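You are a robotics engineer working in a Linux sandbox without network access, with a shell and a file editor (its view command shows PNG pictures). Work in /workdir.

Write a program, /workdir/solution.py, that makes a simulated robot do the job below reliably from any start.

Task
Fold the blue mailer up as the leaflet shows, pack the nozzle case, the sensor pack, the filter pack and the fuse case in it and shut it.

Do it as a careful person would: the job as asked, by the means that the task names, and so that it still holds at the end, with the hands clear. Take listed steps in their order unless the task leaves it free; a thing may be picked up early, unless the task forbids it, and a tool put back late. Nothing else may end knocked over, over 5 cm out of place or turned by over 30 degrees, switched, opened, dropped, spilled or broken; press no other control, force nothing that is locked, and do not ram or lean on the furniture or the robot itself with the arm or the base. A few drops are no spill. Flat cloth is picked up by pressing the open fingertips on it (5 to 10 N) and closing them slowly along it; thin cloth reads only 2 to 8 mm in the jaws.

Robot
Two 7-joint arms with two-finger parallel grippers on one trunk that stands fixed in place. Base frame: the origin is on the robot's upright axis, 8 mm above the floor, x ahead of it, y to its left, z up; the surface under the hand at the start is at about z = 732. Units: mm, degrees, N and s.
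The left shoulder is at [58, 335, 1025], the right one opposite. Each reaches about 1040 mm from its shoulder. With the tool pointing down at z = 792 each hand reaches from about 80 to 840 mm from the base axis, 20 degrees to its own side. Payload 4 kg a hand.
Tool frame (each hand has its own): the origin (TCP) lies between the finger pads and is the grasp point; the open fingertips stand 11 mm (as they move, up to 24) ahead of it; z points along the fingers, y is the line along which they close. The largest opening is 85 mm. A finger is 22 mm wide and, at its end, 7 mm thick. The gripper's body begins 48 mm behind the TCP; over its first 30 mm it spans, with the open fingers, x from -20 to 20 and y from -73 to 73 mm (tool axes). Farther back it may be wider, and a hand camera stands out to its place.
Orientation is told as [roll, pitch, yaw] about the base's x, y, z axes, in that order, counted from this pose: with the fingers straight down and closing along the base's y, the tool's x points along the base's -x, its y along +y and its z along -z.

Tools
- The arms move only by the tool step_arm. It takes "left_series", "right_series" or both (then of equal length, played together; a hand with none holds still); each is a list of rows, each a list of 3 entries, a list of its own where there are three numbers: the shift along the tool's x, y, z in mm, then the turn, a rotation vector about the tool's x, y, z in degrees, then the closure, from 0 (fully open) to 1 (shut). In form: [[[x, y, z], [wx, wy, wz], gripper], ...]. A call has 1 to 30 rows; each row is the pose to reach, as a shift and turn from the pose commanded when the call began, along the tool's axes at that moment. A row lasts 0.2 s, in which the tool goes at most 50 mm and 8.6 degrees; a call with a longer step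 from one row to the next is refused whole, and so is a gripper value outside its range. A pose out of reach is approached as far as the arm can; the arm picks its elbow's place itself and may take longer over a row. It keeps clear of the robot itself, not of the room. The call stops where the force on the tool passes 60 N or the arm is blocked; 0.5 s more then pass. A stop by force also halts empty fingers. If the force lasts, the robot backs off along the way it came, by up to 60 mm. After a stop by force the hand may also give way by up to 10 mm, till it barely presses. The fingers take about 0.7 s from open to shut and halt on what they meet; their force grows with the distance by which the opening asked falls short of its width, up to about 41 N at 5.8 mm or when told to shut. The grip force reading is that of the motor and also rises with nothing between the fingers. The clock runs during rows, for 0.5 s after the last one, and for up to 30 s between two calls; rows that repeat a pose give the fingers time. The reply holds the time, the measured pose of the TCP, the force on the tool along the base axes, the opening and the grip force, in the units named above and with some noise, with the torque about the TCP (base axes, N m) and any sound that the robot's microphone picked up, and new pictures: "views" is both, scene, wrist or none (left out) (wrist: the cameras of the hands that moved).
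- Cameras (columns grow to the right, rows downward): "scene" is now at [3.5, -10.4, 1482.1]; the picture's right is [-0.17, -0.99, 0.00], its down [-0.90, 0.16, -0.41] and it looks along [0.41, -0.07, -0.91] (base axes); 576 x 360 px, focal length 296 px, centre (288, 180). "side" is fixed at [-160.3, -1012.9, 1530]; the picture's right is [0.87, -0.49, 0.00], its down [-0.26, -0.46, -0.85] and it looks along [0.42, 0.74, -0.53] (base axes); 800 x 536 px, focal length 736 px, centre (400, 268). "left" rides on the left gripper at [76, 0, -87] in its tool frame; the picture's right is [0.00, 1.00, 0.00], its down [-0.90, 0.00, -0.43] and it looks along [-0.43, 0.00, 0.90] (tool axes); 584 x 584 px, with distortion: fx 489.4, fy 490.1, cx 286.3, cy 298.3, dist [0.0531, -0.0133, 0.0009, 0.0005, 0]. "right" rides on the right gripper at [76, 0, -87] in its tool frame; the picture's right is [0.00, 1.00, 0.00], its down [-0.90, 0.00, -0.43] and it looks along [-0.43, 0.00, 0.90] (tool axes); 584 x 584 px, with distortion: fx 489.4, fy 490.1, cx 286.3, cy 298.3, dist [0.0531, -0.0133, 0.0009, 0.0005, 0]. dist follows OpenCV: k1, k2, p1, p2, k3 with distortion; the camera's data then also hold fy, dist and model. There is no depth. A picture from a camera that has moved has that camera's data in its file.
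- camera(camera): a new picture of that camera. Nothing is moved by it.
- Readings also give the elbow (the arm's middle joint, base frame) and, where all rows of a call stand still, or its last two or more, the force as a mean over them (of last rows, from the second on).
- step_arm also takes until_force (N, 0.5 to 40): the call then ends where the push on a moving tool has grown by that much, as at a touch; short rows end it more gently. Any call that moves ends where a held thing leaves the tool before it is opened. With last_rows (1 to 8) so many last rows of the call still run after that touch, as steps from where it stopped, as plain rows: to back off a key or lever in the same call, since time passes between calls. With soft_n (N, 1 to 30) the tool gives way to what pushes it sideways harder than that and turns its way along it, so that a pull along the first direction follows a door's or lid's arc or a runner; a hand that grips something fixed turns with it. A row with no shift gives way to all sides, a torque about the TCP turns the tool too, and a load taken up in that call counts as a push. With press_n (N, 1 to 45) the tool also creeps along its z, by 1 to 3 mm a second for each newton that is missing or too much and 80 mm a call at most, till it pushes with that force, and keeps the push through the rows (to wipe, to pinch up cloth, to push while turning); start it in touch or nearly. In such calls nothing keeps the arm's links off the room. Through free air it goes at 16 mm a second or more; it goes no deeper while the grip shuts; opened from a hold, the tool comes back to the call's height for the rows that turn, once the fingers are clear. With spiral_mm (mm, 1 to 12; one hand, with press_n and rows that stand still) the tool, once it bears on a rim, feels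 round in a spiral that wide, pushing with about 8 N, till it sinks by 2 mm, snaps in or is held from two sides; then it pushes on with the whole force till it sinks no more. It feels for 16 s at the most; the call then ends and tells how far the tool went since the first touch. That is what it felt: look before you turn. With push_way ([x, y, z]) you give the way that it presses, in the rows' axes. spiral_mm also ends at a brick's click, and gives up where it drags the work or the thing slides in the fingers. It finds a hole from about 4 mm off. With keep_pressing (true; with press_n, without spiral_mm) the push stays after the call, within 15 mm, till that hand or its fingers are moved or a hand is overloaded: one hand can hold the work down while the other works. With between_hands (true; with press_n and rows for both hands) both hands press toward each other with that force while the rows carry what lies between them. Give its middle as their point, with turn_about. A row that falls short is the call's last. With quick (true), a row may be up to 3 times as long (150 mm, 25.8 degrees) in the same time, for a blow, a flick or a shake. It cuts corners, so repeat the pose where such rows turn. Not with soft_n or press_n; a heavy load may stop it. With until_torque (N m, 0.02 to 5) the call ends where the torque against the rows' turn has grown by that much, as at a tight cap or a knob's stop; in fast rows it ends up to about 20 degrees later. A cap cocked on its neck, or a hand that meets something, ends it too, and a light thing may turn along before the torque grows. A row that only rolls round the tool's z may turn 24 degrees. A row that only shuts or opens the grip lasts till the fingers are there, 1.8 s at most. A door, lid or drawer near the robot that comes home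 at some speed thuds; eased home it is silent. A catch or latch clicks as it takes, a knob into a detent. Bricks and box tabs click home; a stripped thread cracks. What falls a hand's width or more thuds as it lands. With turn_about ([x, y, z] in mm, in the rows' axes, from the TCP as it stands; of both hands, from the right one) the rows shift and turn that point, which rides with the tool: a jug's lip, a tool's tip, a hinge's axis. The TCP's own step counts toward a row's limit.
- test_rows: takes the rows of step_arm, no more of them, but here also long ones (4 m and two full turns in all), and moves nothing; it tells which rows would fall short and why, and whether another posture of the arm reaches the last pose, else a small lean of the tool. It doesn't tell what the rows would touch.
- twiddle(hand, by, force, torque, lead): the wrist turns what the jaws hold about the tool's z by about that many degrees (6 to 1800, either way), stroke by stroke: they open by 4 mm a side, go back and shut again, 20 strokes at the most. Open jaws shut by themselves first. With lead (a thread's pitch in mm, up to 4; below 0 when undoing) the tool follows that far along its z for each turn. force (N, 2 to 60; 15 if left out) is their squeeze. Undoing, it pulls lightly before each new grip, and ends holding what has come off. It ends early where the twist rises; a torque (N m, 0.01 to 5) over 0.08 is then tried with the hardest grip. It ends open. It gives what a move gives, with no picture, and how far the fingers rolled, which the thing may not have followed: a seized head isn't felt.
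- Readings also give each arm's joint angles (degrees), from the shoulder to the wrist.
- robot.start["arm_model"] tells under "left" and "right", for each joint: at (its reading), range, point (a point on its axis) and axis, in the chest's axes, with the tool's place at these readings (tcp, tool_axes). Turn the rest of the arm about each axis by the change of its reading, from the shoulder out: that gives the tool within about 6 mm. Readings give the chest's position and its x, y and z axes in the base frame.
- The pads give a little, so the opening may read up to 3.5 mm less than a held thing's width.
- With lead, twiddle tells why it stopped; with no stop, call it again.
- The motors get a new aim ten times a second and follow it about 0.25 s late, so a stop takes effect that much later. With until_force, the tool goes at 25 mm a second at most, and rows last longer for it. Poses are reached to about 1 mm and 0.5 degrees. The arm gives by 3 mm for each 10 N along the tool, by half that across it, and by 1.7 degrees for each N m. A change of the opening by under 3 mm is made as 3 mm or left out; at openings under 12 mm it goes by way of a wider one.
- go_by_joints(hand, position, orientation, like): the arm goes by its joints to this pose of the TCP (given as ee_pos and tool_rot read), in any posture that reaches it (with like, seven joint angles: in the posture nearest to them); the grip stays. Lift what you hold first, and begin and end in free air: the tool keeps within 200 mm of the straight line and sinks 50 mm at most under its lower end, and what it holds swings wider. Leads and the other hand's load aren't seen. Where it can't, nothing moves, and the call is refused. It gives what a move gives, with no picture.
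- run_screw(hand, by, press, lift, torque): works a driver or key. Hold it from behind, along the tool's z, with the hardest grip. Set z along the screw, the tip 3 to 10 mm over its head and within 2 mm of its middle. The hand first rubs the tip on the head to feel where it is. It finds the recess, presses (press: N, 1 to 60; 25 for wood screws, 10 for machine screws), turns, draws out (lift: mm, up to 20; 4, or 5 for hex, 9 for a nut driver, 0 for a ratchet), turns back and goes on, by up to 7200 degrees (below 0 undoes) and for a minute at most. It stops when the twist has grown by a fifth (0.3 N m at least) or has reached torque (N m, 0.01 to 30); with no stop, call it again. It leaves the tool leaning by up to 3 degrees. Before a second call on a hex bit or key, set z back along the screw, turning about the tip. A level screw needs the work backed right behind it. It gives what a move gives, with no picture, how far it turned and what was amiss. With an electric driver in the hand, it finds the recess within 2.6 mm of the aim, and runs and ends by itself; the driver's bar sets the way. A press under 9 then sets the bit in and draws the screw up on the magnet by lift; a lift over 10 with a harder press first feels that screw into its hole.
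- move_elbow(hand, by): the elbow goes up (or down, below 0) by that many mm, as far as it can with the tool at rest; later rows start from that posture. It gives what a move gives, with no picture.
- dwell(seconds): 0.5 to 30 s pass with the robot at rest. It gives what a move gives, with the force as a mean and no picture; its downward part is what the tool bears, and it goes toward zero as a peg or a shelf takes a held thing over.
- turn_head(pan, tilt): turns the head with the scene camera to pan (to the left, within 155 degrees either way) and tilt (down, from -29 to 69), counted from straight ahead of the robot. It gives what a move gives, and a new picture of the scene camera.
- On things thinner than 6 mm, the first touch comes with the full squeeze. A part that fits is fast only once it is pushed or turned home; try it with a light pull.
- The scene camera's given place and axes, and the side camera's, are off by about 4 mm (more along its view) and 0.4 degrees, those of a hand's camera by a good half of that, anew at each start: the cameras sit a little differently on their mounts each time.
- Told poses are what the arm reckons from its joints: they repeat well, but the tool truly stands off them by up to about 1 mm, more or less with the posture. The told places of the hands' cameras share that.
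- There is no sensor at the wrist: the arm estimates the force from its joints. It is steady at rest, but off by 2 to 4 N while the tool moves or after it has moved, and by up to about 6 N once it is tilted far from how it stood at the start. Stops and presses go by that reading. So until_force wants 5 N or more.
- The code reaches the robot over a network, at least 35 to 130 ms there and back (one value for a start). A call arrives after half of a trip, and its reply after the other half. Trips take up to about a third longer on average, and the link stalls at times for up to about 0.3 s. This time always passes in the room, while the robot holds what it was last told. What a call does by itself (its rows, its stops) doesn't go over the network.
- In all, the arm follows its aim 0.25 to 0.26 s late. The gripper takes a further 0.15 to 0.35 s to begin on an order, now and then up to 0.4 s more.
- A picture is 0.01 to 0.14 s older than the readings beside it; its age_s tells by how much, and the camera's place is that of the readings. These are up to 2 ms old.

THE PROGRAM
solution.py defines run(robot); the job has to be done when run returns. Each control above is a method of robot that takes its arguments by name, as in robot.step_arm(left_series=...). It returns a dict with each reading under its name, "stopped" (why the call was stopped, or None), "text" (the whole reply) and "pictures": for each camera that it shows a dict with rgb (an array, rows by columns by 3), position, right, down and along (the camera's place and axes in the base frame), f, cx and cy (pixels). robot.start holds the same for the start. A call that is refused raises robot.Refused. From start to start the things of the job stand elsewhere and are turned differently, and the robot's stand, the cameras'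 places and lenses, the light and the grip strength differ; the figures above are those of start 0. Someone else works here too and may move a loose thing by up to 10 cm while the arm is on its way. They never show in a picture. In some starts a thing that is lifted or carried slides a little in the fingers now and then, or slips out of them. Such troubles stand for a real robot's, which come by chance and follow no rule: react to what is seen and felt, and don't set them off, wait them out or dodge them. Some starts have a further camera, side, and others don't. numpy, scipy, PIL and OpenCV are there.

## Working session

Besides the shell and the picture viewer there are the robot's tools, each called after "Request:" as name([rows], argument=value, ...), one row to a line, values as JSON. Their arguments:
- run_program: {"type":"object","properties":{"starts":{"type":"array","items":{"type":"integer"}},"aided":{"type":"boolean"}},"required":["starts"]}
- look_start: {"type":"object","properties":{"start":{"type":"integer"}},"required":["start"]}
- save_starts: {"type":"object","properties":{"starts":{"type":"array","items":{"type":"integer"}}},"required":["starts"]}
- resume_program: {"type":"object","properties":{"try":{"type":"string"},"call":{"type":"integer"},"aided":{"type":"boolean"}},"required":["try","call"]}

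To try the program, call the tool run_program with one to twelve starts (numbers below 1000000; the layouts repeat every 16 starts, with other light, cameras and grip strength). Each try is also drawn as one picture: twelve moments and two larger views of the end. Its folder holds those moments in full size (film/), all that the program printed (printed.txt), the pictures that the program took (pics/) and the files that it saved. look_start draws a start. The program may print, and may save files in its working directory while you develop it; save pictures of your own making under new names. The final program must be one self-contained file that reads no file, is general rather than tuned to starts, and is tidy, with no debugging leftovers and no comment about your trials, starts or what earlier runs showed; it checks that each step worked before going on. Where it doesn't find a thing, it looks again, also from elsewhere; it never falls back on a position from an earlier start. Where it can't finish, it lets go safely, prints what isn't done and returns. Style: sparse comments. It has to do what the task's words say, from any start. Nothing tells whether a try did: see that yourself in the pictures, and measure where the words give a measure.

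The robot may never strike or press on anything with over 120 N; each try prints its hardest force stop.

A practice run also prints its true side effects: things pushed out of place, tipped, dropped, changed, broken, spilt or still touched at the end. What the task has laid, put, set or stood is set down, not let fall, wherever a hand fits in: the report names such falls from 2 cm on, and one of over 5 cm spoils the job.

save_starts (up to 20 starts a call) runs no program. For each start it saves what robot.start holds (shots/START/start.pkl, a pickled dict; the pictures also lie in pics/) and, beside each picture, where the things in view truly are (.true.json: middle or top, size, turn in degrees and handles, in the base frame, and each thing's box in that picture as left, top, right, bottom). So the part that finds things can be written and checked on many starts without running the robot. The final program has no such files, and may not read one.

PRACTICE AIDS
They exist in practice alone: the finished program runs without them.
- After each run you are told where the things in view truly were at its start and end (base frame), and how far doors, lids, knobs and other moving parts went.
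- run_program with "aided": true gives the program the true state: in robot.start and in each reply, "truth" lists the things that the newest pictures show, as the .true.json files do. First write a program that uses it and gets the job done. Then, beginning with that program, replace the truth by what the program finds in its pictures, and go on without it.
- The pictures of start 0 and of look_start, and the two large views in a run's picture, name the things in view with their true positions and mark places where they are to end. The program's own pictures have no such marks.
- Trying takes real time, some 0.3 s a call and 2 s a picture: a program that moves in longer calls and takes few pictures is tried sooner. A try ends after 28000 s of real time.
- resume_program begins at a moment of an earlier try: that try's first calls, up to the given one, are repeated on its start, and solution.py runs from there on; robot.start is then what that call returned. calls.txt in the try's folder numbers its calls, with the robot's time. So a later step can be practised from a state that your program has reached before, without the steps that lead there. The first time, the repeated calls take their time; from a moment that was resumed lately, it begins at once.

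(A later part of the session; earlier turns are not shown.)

```bash
cd /workdir && ls && wc -l p[1-9]*.py && cat p1_arms.py p2_model.py
```

```text
__pycache__
b.sh
c1.py
c2.py
cfg.json
cl2.py
clash.py
dbg.py
dev.py
ds.py
e1.py
e10.py
e2.py
e3.py
e4.py
e5.py
e6.py
e7.py
e8.py
e9.py
ed.py
fold.py
keep
l2.sh
l3.sh
l4.sh
lg.sh
lib.py
lint.py
mk.sh
model.py
mont.py
o16.py
p1_arms.py
p2_model.py
p3_vision.py
p4_job.py
p5_sides.py
p6_lid.py
p9_run.py
pics
r.py
r_lid.py
r_roll.py
runs
shots
sm.sh
solution.py
start0
t.py
t1.py
t2.py
t3.py
tr.py
tv.py
v
vis.py
  177 p1_arms.py
  121 p2_model.py
  316 p3_vision.py
  531 p4_job.py
  164 p5_sides.py
  209 p6_lid.py
   48 p9_run.py
 1566 total
"""Folds the blue mailer, packs the four spares in it and shuts it."""
import itertools
import re
from contextlib import suppress
from functools import partial

import cv2
import numpy as np
from scipy import ndimage, optimize
from scipy.spatial import cKDTree
from scipy.spatial.transform import Rotation

HANDS = ('left', 'right')
OTHER = {'left': 'right', 'right': 'left'}
SIDE = {'left': -1, 'right': 1}
X, Y, Z = np.eye(3)
DOWN = np.diag([-1., 1., -1.])
LOWEST_BEARING = {'left': -215, 'right': -145}
SHOULDER = np.array([58., 335.])


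class Setback(Exception):
    """A step did not go as planned."""


def vec(*a):
    return np.array(a, float)


def cosd(a):
    return np.cos(np.radians(a))


def sind(a):
    return np.sin(np.radians(a))


def wrapped(a, period=360):
    return (a + period / 2) % period - period / 2


def turn(axis, degrees=1):
    return cv2.Rodrigues(np.radians(degrees) * np.asarray(axis, float))[0]


def grip_axes(camera_bearing, lean_x=0, lean_y=0):
    """Fingers down, the camera at the given bearing, then the wrist leant towards +x and +y."""
    return turn(X, -lean_y) @ turn(Y, lean_x) @ turn(Z, camera_bearing - 180) @ DOWN


def stretch(hand, points):
    return np.linalg.norm(np.asarray(points)[..., :2] - SHOULDER * (1, -SIDE[hand]), axis=-1)


def tip_ahead(width):
    return np.sqrt(57.5 ** 2 - (width / 2 - 5.7) ** 2) - 33.2


class Pose:
    """A hand: the point between its fingertips, its axes and its opening."""

    def __init__(self, tip, R, w):
        self.tip, self.R, self.w = np.array(tip, float), R, float(w)

    @property
    def tcp(self):
        return self.tip - tip_ahead(self.w) * self.R[:, 2]

    def moved(self, shift):
        return Pose(self.tip + shift, self.R, self.w)

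    def raised(self, dz):
        return self.moved(Z * dz)

    def opened(self, w):
        return Pose(self.tip, self.R, w)

    def turned(self, point, axis, degrees):
        T = turn(axis, degrees)
        return Pose(point + T @ (self.tip - point), T @ self.R, self.w)

    def angles(self, hand):
        """The lean as a level rotation vector, and the camera's bearing within the wrist's range."""
        z = self.R[:, 2]
        lean = np.cross(-Z, z)
        lean *= np.degrees(np.arccos(np.clip(-z[2], -1, 1))) / max(np.linalg.norm(lean), 1e-9)
        x = turn(-lean) @ self.R[:, 0]
        low = LOWEST_BEARING[hand]
        return vec(lean[0], lean[1], (np.degrees(np.arctan2(x[1], x[0])) - low) % 360 + low)

    def towards(self, other, t, hand):
        a = self.angles(hand) * (1 - t) + other.angles(hand) * t
        return Pose(self.tip + (other.tip - self.tip) * t, turn([a[0], a[1], 0]) @ grip_axes(a[2]),
                    self.w + (other.w - self.w) * t)


class Frame:
    def __init__(self, origin, yaw):
        self.origin, self.yaw, self.R = np.array(origin, float), yaw, turn(Z, yaw)

    def at(self, *point):
        return self.origin + self.R @ vec(*point)

    def local(self, point):
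        return self.R.T @ (point - self.origin)

    def put(self, pose):
        return Pose(self.at(*pose.tip), self.R @ pose.R, pose.w)

    def get(self, pose):
        return Pose(self.local(pose.tip), self.R.T @ pose.R, pose.w)

    def towards(self, other, t):
        return Frame(self.origin + (other.origin - self.origin) * t, self.yaw + wrapped(other.yaw - self.yaw) * t)


class Arms:
    """Moves the hands through poses and keeps track of what they were last told."""

    def __init__(self, robot):
        self.robot, self.last, self.clicks, self.carrier = robot, robot.start, 0, None
        self.aim = {hand: self.measured(hand) for hand in HANDS}

    def measured(self, hand, w=None):
        R = Rotation.from_euler('xyz', self.last[hand + '_tool_rot'], degrees=True).as_matrix() @ DOWN
        w = np.clip(self.last[hand + '_grip_width'], 0, 85) if w is None else w
        return Pose(np.array(self.last[hand + '_ee_pos']) + tip_ahead(w) * R[:, 2], R, w)

    def load(self, hand):
        return self.last[hand + '_wrist_force'][2]

    def wait(self, seconds):
        self.last = self.robot.dwell(seconds=seconds)

    def settle(self, hand):
        """In free air a hand stands where it was told to, which tells its aim after a stop."""
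        there = self.measured(hand, self.aim[hand].w)
        if np.linalg.norm(there.tip - self.aim[hand].tip) > 2.5 or np.abs(there.R - self.aim[hand].R).max() > 0.02:
            self.aim[hand] = there

    def row(self, hand, pose):
        aim = self.aim[hand]
        return [(aim.R.T @ (pose.tcp - aim.tcp)).tolist(),
                Rotation.from_matrix(aim.R.T @ pose.R).as_rotvec(degrees=True).tolist(),
                float(np.clip(1 - pose.w / 85, 0, 1))]

    def play(self, paths):
        for i in range(0, len(next(iter(paths.values()))), 30):
            part = {hand: path[i:i + 30] for hand, path in paths.items()}
            self.last = self.robot.step_arm(**{hand + '_series': [self.row(hand, pose) for pose in path]
                                               for hand, path in part.items()})
            self.clicks += self.last['text'].count('click')
            self.aim.update({hand: path[-1] for hand, path in part.items()})
            stopped = self.last['stopped']
            if stopped or 'short by' in self.last['text']:
                self.aim.update({hand: self.measured(hand, self.aim[hand].w) for hand in (HANDS if stopped else part)})
                # Card that the fingers only pressed on also counts as a held thing.
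                let_go = re.search(r'row (\d+).*left the tool', self.last['text'])
                if let_go and not self.carrier:
                    return self.go({hand: path[i + int(let_go[1]):] or path[-1:] for hand, path in paths.items()})
                miss = max(np.linalg.norm(self.aim[hand].tip - path[-1].tip) for hand, path in part.items())
                if stopped or miss > 8:
                    raise Setback(stopped or 'a pose is out of reach')

    def go(self, ways, speed=200):
        """Takes one or both hands through lists of poses, in step with each other."""
        ways = {hand: [self.aim[hand]] + way for hand, way in ways.items()}
        paths = {hand: [] for hand in ways}
        for k in range(1, max(map(len, ways.values()))):
            legs = {hand: (way[min(k, len(way)) - 1], way[min(k, len(way) - 1)]) for hand, way in ways.items()}
            rows = int(np.ceil(max(max(np.linalg.norm(b.tip - a.tip) / min(36, speed * 0.2),
                                       np.linalg.norm(b.tcp - a.tcp) / 42,
                                       np.linalg.norm(b.angles(hand) - a.angles(hand)) / 7.5, 1)
                                   for hand, (a, b) in legs.items()) - 1e-6))
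            for hand, (a, b) in legs.items():
                paths[hand] += [a.towards(b, (i + 1) / rows, hand) for i in range(rows)]
        self.play(paths)


# The mailer's frame: origin under the middle of its base, x along its length, y towards the lid.
CARD = 2.8
PACKS = {'nozzle case': (62, 36, 16), 'sensor pack': (72, 28, 17), 'filter pack': (56, 36, 16),
         'fuse case': (54, 42, 16)}
PACK_HUES = {'nozzle case': (22, 8), 'sensor pack': (49, 8), 'filter pack': (140, 25), 'fuse case': (0, 10)}
LABEL_MARGIN = 6.5
BOX_MIDDLE = (4, 4)
# Where each pack is set down in the box, and whether it is gripped by its ends.
SPOTS = {'nozzle case': ((-41, 4), False), 'sensor pack': ((42, 4), False), 'filter pack': ((4, 26), True),
         'fuse case': ((4, -17), True)}


def both_halves(points):
    return points + [(-x, y) for x, y in points]


def blank_panels():
    """Each panel's parent, a point on its crease, the way it runs from there and its flat outline."""
    panels = {
        'base': (None, (0, 0), Y, both_halves([(98, -56.5), (98, 56.5)])),
        'front': ('base', (0, -56.5), -Y, both_halves([(95, -113.5), (95, -56.5)])),
        'back': ('base', (0, 56.5), Y, both_halves([(95, 56.5), (95, 113.5)])),
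        'lid': ('back', (0, 113.5), Y, both_halves([(87, 113.5), (87, 222.8)])),
        'flap': ('lid', (0, 222.8), Y, both_halves([(83, 222.8), (83, 257), (77, 268), (66, 274)])),
    }
    for hand, side in SIDE.items():
        for part, parent, outline in (
                ('outer', 'base', [(98, -58.5), (155.6, -58.5), (155.6, 58.5), (98, 58.5)]),
                ('top', hand + ' outer', [(155.6, -54.5), (162.2, -54.5), (162.2, 54.5), (155.6, 54.5)]),
                ('inner', hand + ' top', [(162.2, -54.5), (217.8, -51), (217.8, 51), (162.2, 54.5)]),
                ('front ear', 'front', [(95, -112.5), (123, -110.5), (148, -95), (148, -59), (95, -59)]),
                ('back ear', 'back', [(95, 112.5), (123, 110.5), (148, 95), (148, 59), (95, 59)]),
                ('wing', 'lid', [(87, 116), (94, 116.5), (103, 121), (113, 129.5), (123, 142.5), (135.2, 163.5),
                                 (135.2, 200), (87, 217.5)])):
            panels[f'{hand} {part}'] = (parent, (outline[0][0] * side, 0), X * side,
                                        [(x * side, y) for x, y in outline])
    return panels


PANELS = blank_panels()
EARS = [name for name in PANELS if 'ear' in name]
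CORNERS = {name: np.array([(x, y, z) for x, y in panel[3] for z in (0, CARD)]) for name, panel in PANELS.items()}


def mailer_frame(state):
    return Frame([state['x'], state['y'], state['z']], state['yaw'])


def panel_corners(state):
    """The corners of every panel in the base frame, for the mailer's place and crease angles."""
    frame = mailer_frame(state)
    placed = {None: (frame.R, frame.origin)}
    for name, (parent, crease, out, _) in PANELS.items():
        R, origin = placed[parent]
        pivot, bent = vec(*crease, CARD / 2), R @ turn((out[1], -out[0], 0), state[name])
        placed[name] = bent, origin + (R - bent) @ pivot
    return [CORNERS[name] @ placed[name][0].T + placed[name][1] for name in PANELS]


class Pack(Frame):
    """A pack as it lies: the middle of its underside, its yaw, and its length, width and height."""

    def __init__(self, origin, yaw, size):
        super().__init__(origin, yaw)
        self.size = vec(*size)

    def corners(self):
        return np.vstack([rectangle(self, *self.size[:2], z) for z in (0, self.size[2])])


def rectangle(place, length, width, z=0):
    return np.array([place.at(i * length / 2, j * width / 2, z) for i, j in ((1, 1), (1, -1), (-1, -1), (-1, 1))])


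def edge_points(solids):
    """Points along the edges and diagonals of solids that are given by their corners."""
    ends = np.array([pair for corners in solids for pair in itertools.combinations(corners, 2)]).reshape(-1, 2, 3)
    return np.linspace(ends[:, 0], ends[:, 1], 30).reshape(-1, 3)


def finger_blocks(w):
    """One finger as blocks, by their low and high corners: across the pad, outwards, and back from the tip."""
    pad = w / 2
    return [((-11, pad, 0), (11, pad + 7, 38)), ((-7, pad, 6), (7, pad + 12.5, 44)),
            ((-14, pad, 44), (14, pad + 31, 60))]


def finger_corners(pose):
    return [pose.tip + np.array(list(itertools.product(*zip(*block)))) * (1, sign, -1) @ pose.R.T
            for block in finger_blocks(pose.w) for sign in (1, -1)]


def clearance(pose, solids):
    """How far a gripper stays from some solids."""
    points = (edge_points(solids) - pose.tip) @ pose.R * (1, 1, -1)
    points[:, 1] = np.abs(points[:, 1])
    blocks = finger_blocks(pose.w) + [((-19, 0, 60), (19, 60 + 0.15 * pose.w, 105)), ((-58, 0, 95), (90, 40, 330))]
    return min(np.linalg.norm(points - np.clip(points, low, high), axis=1).min(initial=99) for low, high in blocks)


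class Crease:
    """A hinge through point; its panel runs along out when flat and folds towards up."""

    def __init__(self, point, out, up=Z):
        self.point, self.out, self.up = np.array(point, float), out, up

    def along(self, angle):
        return cosd(angle) * self.out + sind(angle) * self.up

    def behind(self, angle):
        return self.along(angle - 90)

    def face(self, angle, radius):
        return self.point + radius * self.along(angle) + 1.3 * self.behind(angle)

    def finger(self, corner, slope):
        """Shut fingers that rise at slope from their leading corner, with the camera behind them."""
        x, z = self.behind(slope), -self.along(slope)
        return Pose(corner + 11 * x, np.array([x, np.cross(z, x), z]).T, 0)
```

```bash
cd /workdir && cat p3_vision.py
```

```text
class Plan:
    """A level map of a part of the room; its columns run along x and its rows along y."""

    def __init__(self, low, high, step):
        self.low, self.step = np.array(low[:2], float), step
        self.grid = np.stack(np.meshgrid(np.arange(low[0], high[0], step), np.arange(low[1], high[1], step)), -1)

    def cell(self, points):
        return (np.asarray(points)[..., :2] - self.low) / self.step

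    def place(self, cell):
        return self.low + np.asarray(cell) * self.step

    def read(self, image, point):
        return sampled(image, np.round(self.cell(point))[None, None])[0, 0]

    def distances(self, mask):
        return ndimage.distance_transform_edt(~mask) * self.step if mask.any() else np.full(mask.shape, np.inf)

    def cover(self, shapes):
        return filled(self.grid.shape[:2], [self.cell(shape) for shape in shapes])


ROOM = Plan((0, -760), (1100, 760), 4)


def filled(size, shapes):
    mask = np.zeros(size, np.uint8)
    for shape in shapes:
        cv2.fillConvexPoly(mask, cv2.convexHull(np.int32(np.round(shape * 16))), 1, shift=4)
    return mask > 0


def sampled(image, pixels):
    pixels = np.float32(pixels)
    return cv2.remap(np.float32(image), pixels[..., 0], pixels[..., 1], cv2.INTER_LINEAR)


def blueness(rgb):
    logs = np.log(cv2.GaussianBlur(np.float32(rgb), (0, 0), 0.8) + 8)
    return logs[..., 2] - logs[..., 0]


def colour_cast(camera, rgb):
    """How blue grey things look: the open fingers for a hand camera, else the palest things in view."""
    if camera in HANDS:
        return np.median(blueness(rgb)[-130:-20, np.r_[10:60, -60:-10]])
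    return np.median(blueness(rgb)[rgb.min(2) >= np.percentile(rgb.min(2), 85)])


class View:
    """A picture freed of lens distortion, with its pixels sorted into card, table and neither."""

    def __init__(self, camera, picture, cast, backdrop=np.False_, fingers=()):
        self.camera, self.position = camera, np.array(picture['position'])
        self.axes = np.array([picture['right'], picture['down'], picture['along']]).T
        self.K = np.array([[picture['f'], 0, picture['cx']], [0, picture.get('fy', picture['f']), picture['cy']],
                           [0, 0, 1]])
        self.rgb = cv2.undistort(np.uint8(picture['rgb']), self.K, np.array(picture.get('dist', [0.] * 5)))
        self.tint = blueness(self.rgb) - cast
        hidden = ndimage.binary_dilation(filled(self.tint.shape, [self.project(c, {}) for c in fingers]), iterations=14)
        self.card = ndimage.binary_opening(self.tint > 0.28, np.ones((2, 2))) & ~backdrop & ~hidden
        self.table = (self.tint < -0.16) & (self.rgb[..., 0] > 35) & ~hidden
        self.pale = (self.rgb[..., 0] > 140) & ~self.card & ~hidden
        self.vote = np.float32(np.select([self.card, self.table], [1, -1], 0 if camera in HANDS else -0.2))
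        self.cuts = np.minimum(cv2.morphologyEx(self.tint, cv2.MORPH_BLACKHAT, np.ones((11, 11))), 1.2)
        self.edges, self.normals = self.card_edges()

    def placed(self, state):
        """The camera's place and axes, set right by what is known of its mount."""
        fix = [state.get((self.camera, i), 0) for i in range(6)]
        return self.position + self.axes @ fix[:3], self.axes @ turn(fix[3:])

    def project(self, points, state):
        position, axes = self.placed(state)
        seen = (points - position) @ (axes @ self.K.T)
        return seen[..., :2] / np.maximum(seen[..., 2:], 20)

    def on_level(self, pixels, z, state):
        position, axes = self.placed(state)
        rays = np.c_[pixels, np.ones(len(pixels))] @ (axes @ np.linalg.inv(self.K)).T
        return (position + rays * (z - position[2]) / np.minimum(rays[:, 2:], -0.05))[:, :2]

    def laid_on(self, plan, image, z, state):
        return sampled(image, self.project(np.insert(plan.grid * 1., 2, z, axis=2), state))

    def card_edges(self):
        """Points where card borders on table, finer than a pixel, and their outward normals."""
        rows, columns = np.nonzero(self.card & ~ndimage.binary_erosion(self.card))
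        slope = np.gradient(cv2.GaussianBlur(np.float32(self.card), (0, 0), 1.5))
        normals = -np.c_[slope[1][rows, columns], slope[0][rows, columns]]
        size = np.linalg.norm(normals, axis=1)
        points, normals = np.c_[columns, rows][size > 0.1][:30000], (normals[size > 0.1] / size[size > 0.1, None])[:30000]
        if not len(points):
            return points, normals
        steps = np.arange(-2, 4.1, 0.5)
        lines = points[:, None] + steps[:, None] * normals[:, None]
        rise = np.maximum(np.diff(sampled(self.rgb[..., 0] - 0.4 * self.rgb[..., 2], lines)), 0) ** 2 + 1e-6
        offset = rise @ (steps[1:] - 0.25) / rise.sum(1)
        keep = sampled(self.table | self.pale, lines)[:, -2:].min(1) > 0.7
        return (points + offset[:, None] * normals)[keep], normals[keep]

    def outlines(self, state, corners=None):
        corners = corners or panel_corners(state)
        return np.split(self.project(np.vstack(corners), state), np.cumsum([len(c) for c in corners[:-1]]))

    def pair_edges(self, state, reach):
        """Pairs the card's edge points with the sides of the model's silhouette that they lie near."""
        outlines = self.outlines(state)
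        pixels, inside = np.vstack(outlines), filled(self.card.shape, outlines)
        firsts = np.cumsum([0] + [len(o) for o in outlines])
        hulls = [cv2.convexHull(np.float32(o), returnPoints=False)[:, 0] + first for o, first in zip(outlines, firsts)]
        sides = np.vstack([np.c_[hull, np.roll(hull, -1)] for hull in hulls])
        runs = pixels[sides[:, 1]] - pixels[sides[:, 0]]
        lengths = np.linalg.norm(runs, axis=1) + 1e-6
        counts = np.clip(lengths, 1, 800).astype(int)
        which = np.repeat(np.arange(len(sides)), counts)
        share = np.concatenate([(np.arange(n) + 0.5) / n for n in counts])
        points = pixels[sides[which, 0]] + share[:, None] * runs[which]
        normals = (runs[:, ::-1] * (1, -1) / lengths[:, None])[which]
        beyond = np.round(points + 2 * normals).astype(int)
        rim = ((beyond >= 0) & (beyond < self.card.shape[::-1])).all(1)
        rim[rim] = ~inside[beyond[rim, 1], beyond[rim, 0]]
        distance, nearest = cKDTree(np.c_[points, normals * reach * 1.4][rim]).query(
            np.c_[self.edges, self.normals * reach * 1.4])
        near = distance < reach
        return self.edges[near], sides[which[rim][nearest[near]]]


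def edge_gaps(views, pairs, state):
    corners, gaps = np.vstack(panel_corners(state)), []
    for view, (points, sides) in zip(views, pairs):
        pixels = view.project(corners, state)
        run, off = pixels[sides[:, 1]] - pixels[sides[:, 0]], points - pixels[sides[:, 0]]
        gaps.append((off[:, 0] * run[:, 1] - off[:, 1] * run[:, 0]) / (np.linalg.norm(run, axis=1) + 1e-6))
    return np.concatenate(gaps)


def refined(views, state, loose):
    """Fits the model's silhouette to the card's edges. loose tells how far each free figure may be off."""
    names, spread = list(loose), np.array(list(loose.values()), float)
    first = np.array([state.get(name, 0.) for name in names], float)
    values = first.copy()
    for reach in (16, 16, 10, 10, 6, 4, 3, 3):
        state = {**state, **dict(zip(names, values))}
        pairs = [view.pair_edges(state, reach if view.camera in HANDS else max(reach / 3, 2.5)) for view in views]
        gaps = edge_gaps(views, pairs, state)
        slopes = np.array([(edge_gaps(views, pairs, {**state, name: state[name] + 0.05}) - gaps) / 0.05
                           for name in names])
        weighted = slopes * 0.03 / (1 + (4 * gaps / reach) ** 2)
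        values -= np.linalg.solve(weighted @ slopes.T + np.diag(spread ** -2),
                                  weighted @ gaps + (values - first) / spread ** 2)
    return {**state, **dict(zip(names, values))}


def support(views, state):
    corners = panel_corners(state)
    return sum(view.vote[::2, ::2][filled(view.vote[::2, ::2].shape, [o / 2 for o in view.outlines(state, corners)])].sum()
               * (1 if view.camera in HANDS else 8) for view in views)


def best_angles(views, state, choices):
    """Tries every mix of the given crease angles; those believed so far stay unless others fit plainly better."""
    trials = [{**state, **dict(zip(choices, mix))} for mix in itertools.product(*choices.values())]
    return max(state, *trials, key=lambda trial: support(views, trial) + 40 * (trial is state))


def fitted(views, state, searches):
    creases = [name for name in ('front', 'back', 'lid', 'flap') if state[name]] + list(itertools.chain(*searches))
    for _ in range(3):
        before = state
        for choices in searches:
            state = best_angles(views, state, choices)
        state = refined(views, state, {**dict.fromkeys(creases, 8), 'x': 15, 'y': 15, 'yaw': 8})
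        if max(abs(state[name] - before[name]) for name in ('x', 'y', 'yaw')) < 3:
            break
    return state


def ear_angle(views, state, ear):
    """An ear's angle and how plainly it shows: over the blue base only its brown cut edge is seen."""
    wall = PANELS[ear][0]

    def plainness(angles):
        corners = panel_corners({**state, ear: angles[0], wall: angles[1]})[list(PANELS).index(ear)]
        rim = (corners[::2] + corners[1::2]) / 2
        return sum(sampled(view.cuts, view.project(np.linspace(rim[:3], rim[1:4], 12), state)).mean() for view in views)

    best = max(itertools.product(range(0, 131, 4), [state[wall]]), key=plainness)
    best = max(itertools.product(best[0] + np.arange(-8, 9), best[1] + np.arange(-6, 7, 1.5)), key=plainness)
    return best[0], plainness(best)


def best_place(view, state, yaws):
    """Slides the model's shadow on the table, as the camera would cast it, over the picture."""
    votes, eye = view.laid_on(ROOM, view.vote, state['z'], state), view.placed(state)[0]
    patch, found = Plan((-340, -340), (340, 340), ROOM.step), []
    votes = np.pad(votes, len(patch.grid) // 2)
    for yaw in yaws:
        shadows = [eye + (c - eye) * (eye[2] - state['z']) / (eye[2] - c[:, 2:]) - vec(state['x'], state['y'], 0)
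                   for c in panel_corners({**state, 'yaw': yaw})]
        _, score, _, cell = cv2.minMaxLoc(cv2.matchTemplate(votes, np.float32(patch.cover(shadows)), cv2.TM_CCORR))
        found.append((score, *ROOM.place(cell), yaw))
    return {**state, **dict(zip(('x', 'y', 'yaw'), max(found)[1:]))}


def misfit(view, state):
    """Table seen inside the model and card seen just outside it, as a share of the card seen inside."""
    inside = filled(view.card.shape, view.outlines(state))
    outside = ndimage.distance_transform_edt(~inside)
    wrong = (view.table & ndimage.binary_erosion(inside)) | (view.card & (outside > 1) & (outside < 12))
    return (wrong.sum() + 5) / ((view.card & inside).sum() + 5)


def table_map(view, state):
    """The table's top on the room's map, and the part of it that large things such as the leaflet take up."""
    bare = view.laid_on(ROOM, view.table, state['z'], state) > 0.5
    parts, _ = ndimage.label(ndimage.binary_opening(bare, iterations=3))
    largest = parts == np.bincount(parts[parts > 0]).argmax()
    top = filled(bare.shape, [np.argwhere(largest)[:, ::-1]])
    mailer = ndimage.binary_dilation(ROOM.cover(panel_corners(state)), iterations=4)
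    taken = top & ~bare & ~mailer
    return top, ndimage.binary_dilation(ndimage.binary_opening(taken, np.ones((25, 25))), iterations=6, mask=taken)


def outlines_above(image, levels, least_area):
    for level in levels:
        contours, tree = cv2.findContours(np.uint8(image > level), cv2.RETR_CCOMP, cv2.CHAIN_APPROX_SIMPLE)
        for i, contour in enumerate(contours):
            if tree[0, i, 3] < 0 and len(contour) > 3 and cv2.contourArea(hull := cv2.convexHull(contour)) > least_area:
                yield np.float32(hull[:, 0])


def level_rectangle(view, state, outline, z):
    """The rectangle round an outline that lies at height z: its place, its sides and how well it is filled."""
    points = np.float32(view.on_level(outline, z, state))
    centre, (a, b), yaw = cv2.minAreaRect(points)
    return Frame([*centre, z], yaw + 90 * (a < b)), vec(max(a, b), min(a, b)), cv2.contourArea(points) / (a * b + 1e-6)


def hue_error(hue, name):
    return wrapped(hue - PACK_HUES[name][0]) / PACK_HUES[name][1]


def labelled_packs(view, state, floor):
    """Packs that lie label up, known by the label's size and the colour round it."""
    zoom, slack = (1, 1) if view.camera in HANDS else (3, 3.5)
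    pale = cv2.resize(cv2.morphologyEx(view.rgb.min(2), cv2.MORPH_CLOSE, np.ones((3, 3))), None, fx=zoom, fy=zoom)
    for outline in outlines_above(pale, np.geomspace(30, 240, 25), 150):
        place, sides, fill = level_rectangle(view, state, (outline + 0.5) / zoom - 0.5, floor + 16)
        if not (35 < sides[0] < 85 and 12 < sides[1] < 55):
            continue
        label = np.linspace(place.origin, rectangle(place, *sides - 4), 12)
        white = np.percentile(sampled(view.rgb, view.project(label, state)), 70, axis=(0, 1)) + 1
        for name, (length, width, height) in PACKS.items():
            corners = rectangle(place, length - 3, width - 3, height - 15 - slack)
            rim = sampled(view.rgb, view.project(np.linspace(corners, np.roll(corners, 1, 0), 12), state))
            rim = rim.reshape(-1, 3) / white
            colour = np.median(rim[np.argsort(rim.min(1))[:14]], axis=0)
            hue, strength, _ = cv2.cvtColor(np.float32(colour)[None, None], cv2.COLOR_RGB2HSV)[0, 0]
            errors = np.r_[(sides + LABEL_MARGIN - (length, width)) / 1.5, (1 - fill) / 0.05] / slack
            doubt = errors @ errors + hue_error(hue, name) ** 2
            if doubt < 12 and strength > 0.2:
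                yield doubt, name, Pack(place.at(0, 0, -16), place.yaw, PACKS[name])


def coloured_outlines(view, name):
    """Outlines of what has a pack's hue, cut out at several strengths of colour."""
    hue, strength, light = cv2.split(cv2.cvtColor(cv2.GaussianBlur(np.float32(view.rgb), (0, 0), 0.8), cv2.COLOR_RGB2HSV))
    strength[(np.abs(hue_error(hue, name)) > 1.7) | (light < 20)] = 0
    return outlines_above(cv2.medianBlur(strength, 3), np.arange(0.08, 0.85, 0.06), 1200 if view.camera in HANDS else 120)


def box_fit(view, state, outline, corners_at):
    """The three figures that lay a box's outline best on a seen one, and how much of the two is not shared."""
    def apart(figures):
        model = cv2.convexHull(np.float32(view.project(corners_at(*figures), state)))
        shared = max(cv2.intersectConvexConvex(model, outline)[0], 0)
        return 1 - shared / (cv2.contourArea(model) + cv2.contourArea(outline) - shared)

    fit = optimize.minimize(apart, np.zeros(3), method='Nelder-Mead',
                            options={'initial_simplex': 5 * np.eye(4, 3), 'xatol': 0.2, 'fatol': 0.002})
    return fit.fun, tuple(fit.x)


def coloured_packs(view, state, floor, name):
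    """A pack that lies on any face, known by its colour and its outline."""
    length, width, height = PACKS[name]
    for outline in coloured_outlines(view, name):
        for size in ((length, width, height), (length, height, width)):
            place, sides, _ = level_rectangle(view, state, outline, floor + size[2] / 2)
            if (sides > vec(*size[:2]) - 6).all() and (sides < vec(*size[:2]) + 1.2 * size[2]).all():
                def pack(x, y, yaw):
                    return Pack(place.at(x, y, -size[2] / 2), place.yaw + yaw, size)

                for quarter in (0, 90):
                    apart, (x, y, yaw) = box_fit(view, state, outline, lambda x, y, yaw: pack(x, y, yaw + quarter).corners())
                    if apart < (0.11 if size[2] == height else 0.07):
                        yield 12 + apart, name, pack(x, y, yaw + quarter)


def find_packs(view, state, possible, wanted):
    """The packs seen at places that are possible; wanted ones are found without a label too."""
    floor, packs = state['z'] + CARD / 2, {}

    def take(candidates):
        for _, name, pack in sorted(candidates, key=lambda found: found[0]):
            if (name not in packs and possible(pack.origin)
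                    and all(np.linalg.norm(pack.origin - other.origin) > 20 for other in packs.values())):
                packs[name] = pack

    take(labelled_packs(view, state, floor))
    take([found for name in wanted if name not in packs for found in coloured_packs(view, state, floor, name)])
    return packs
```

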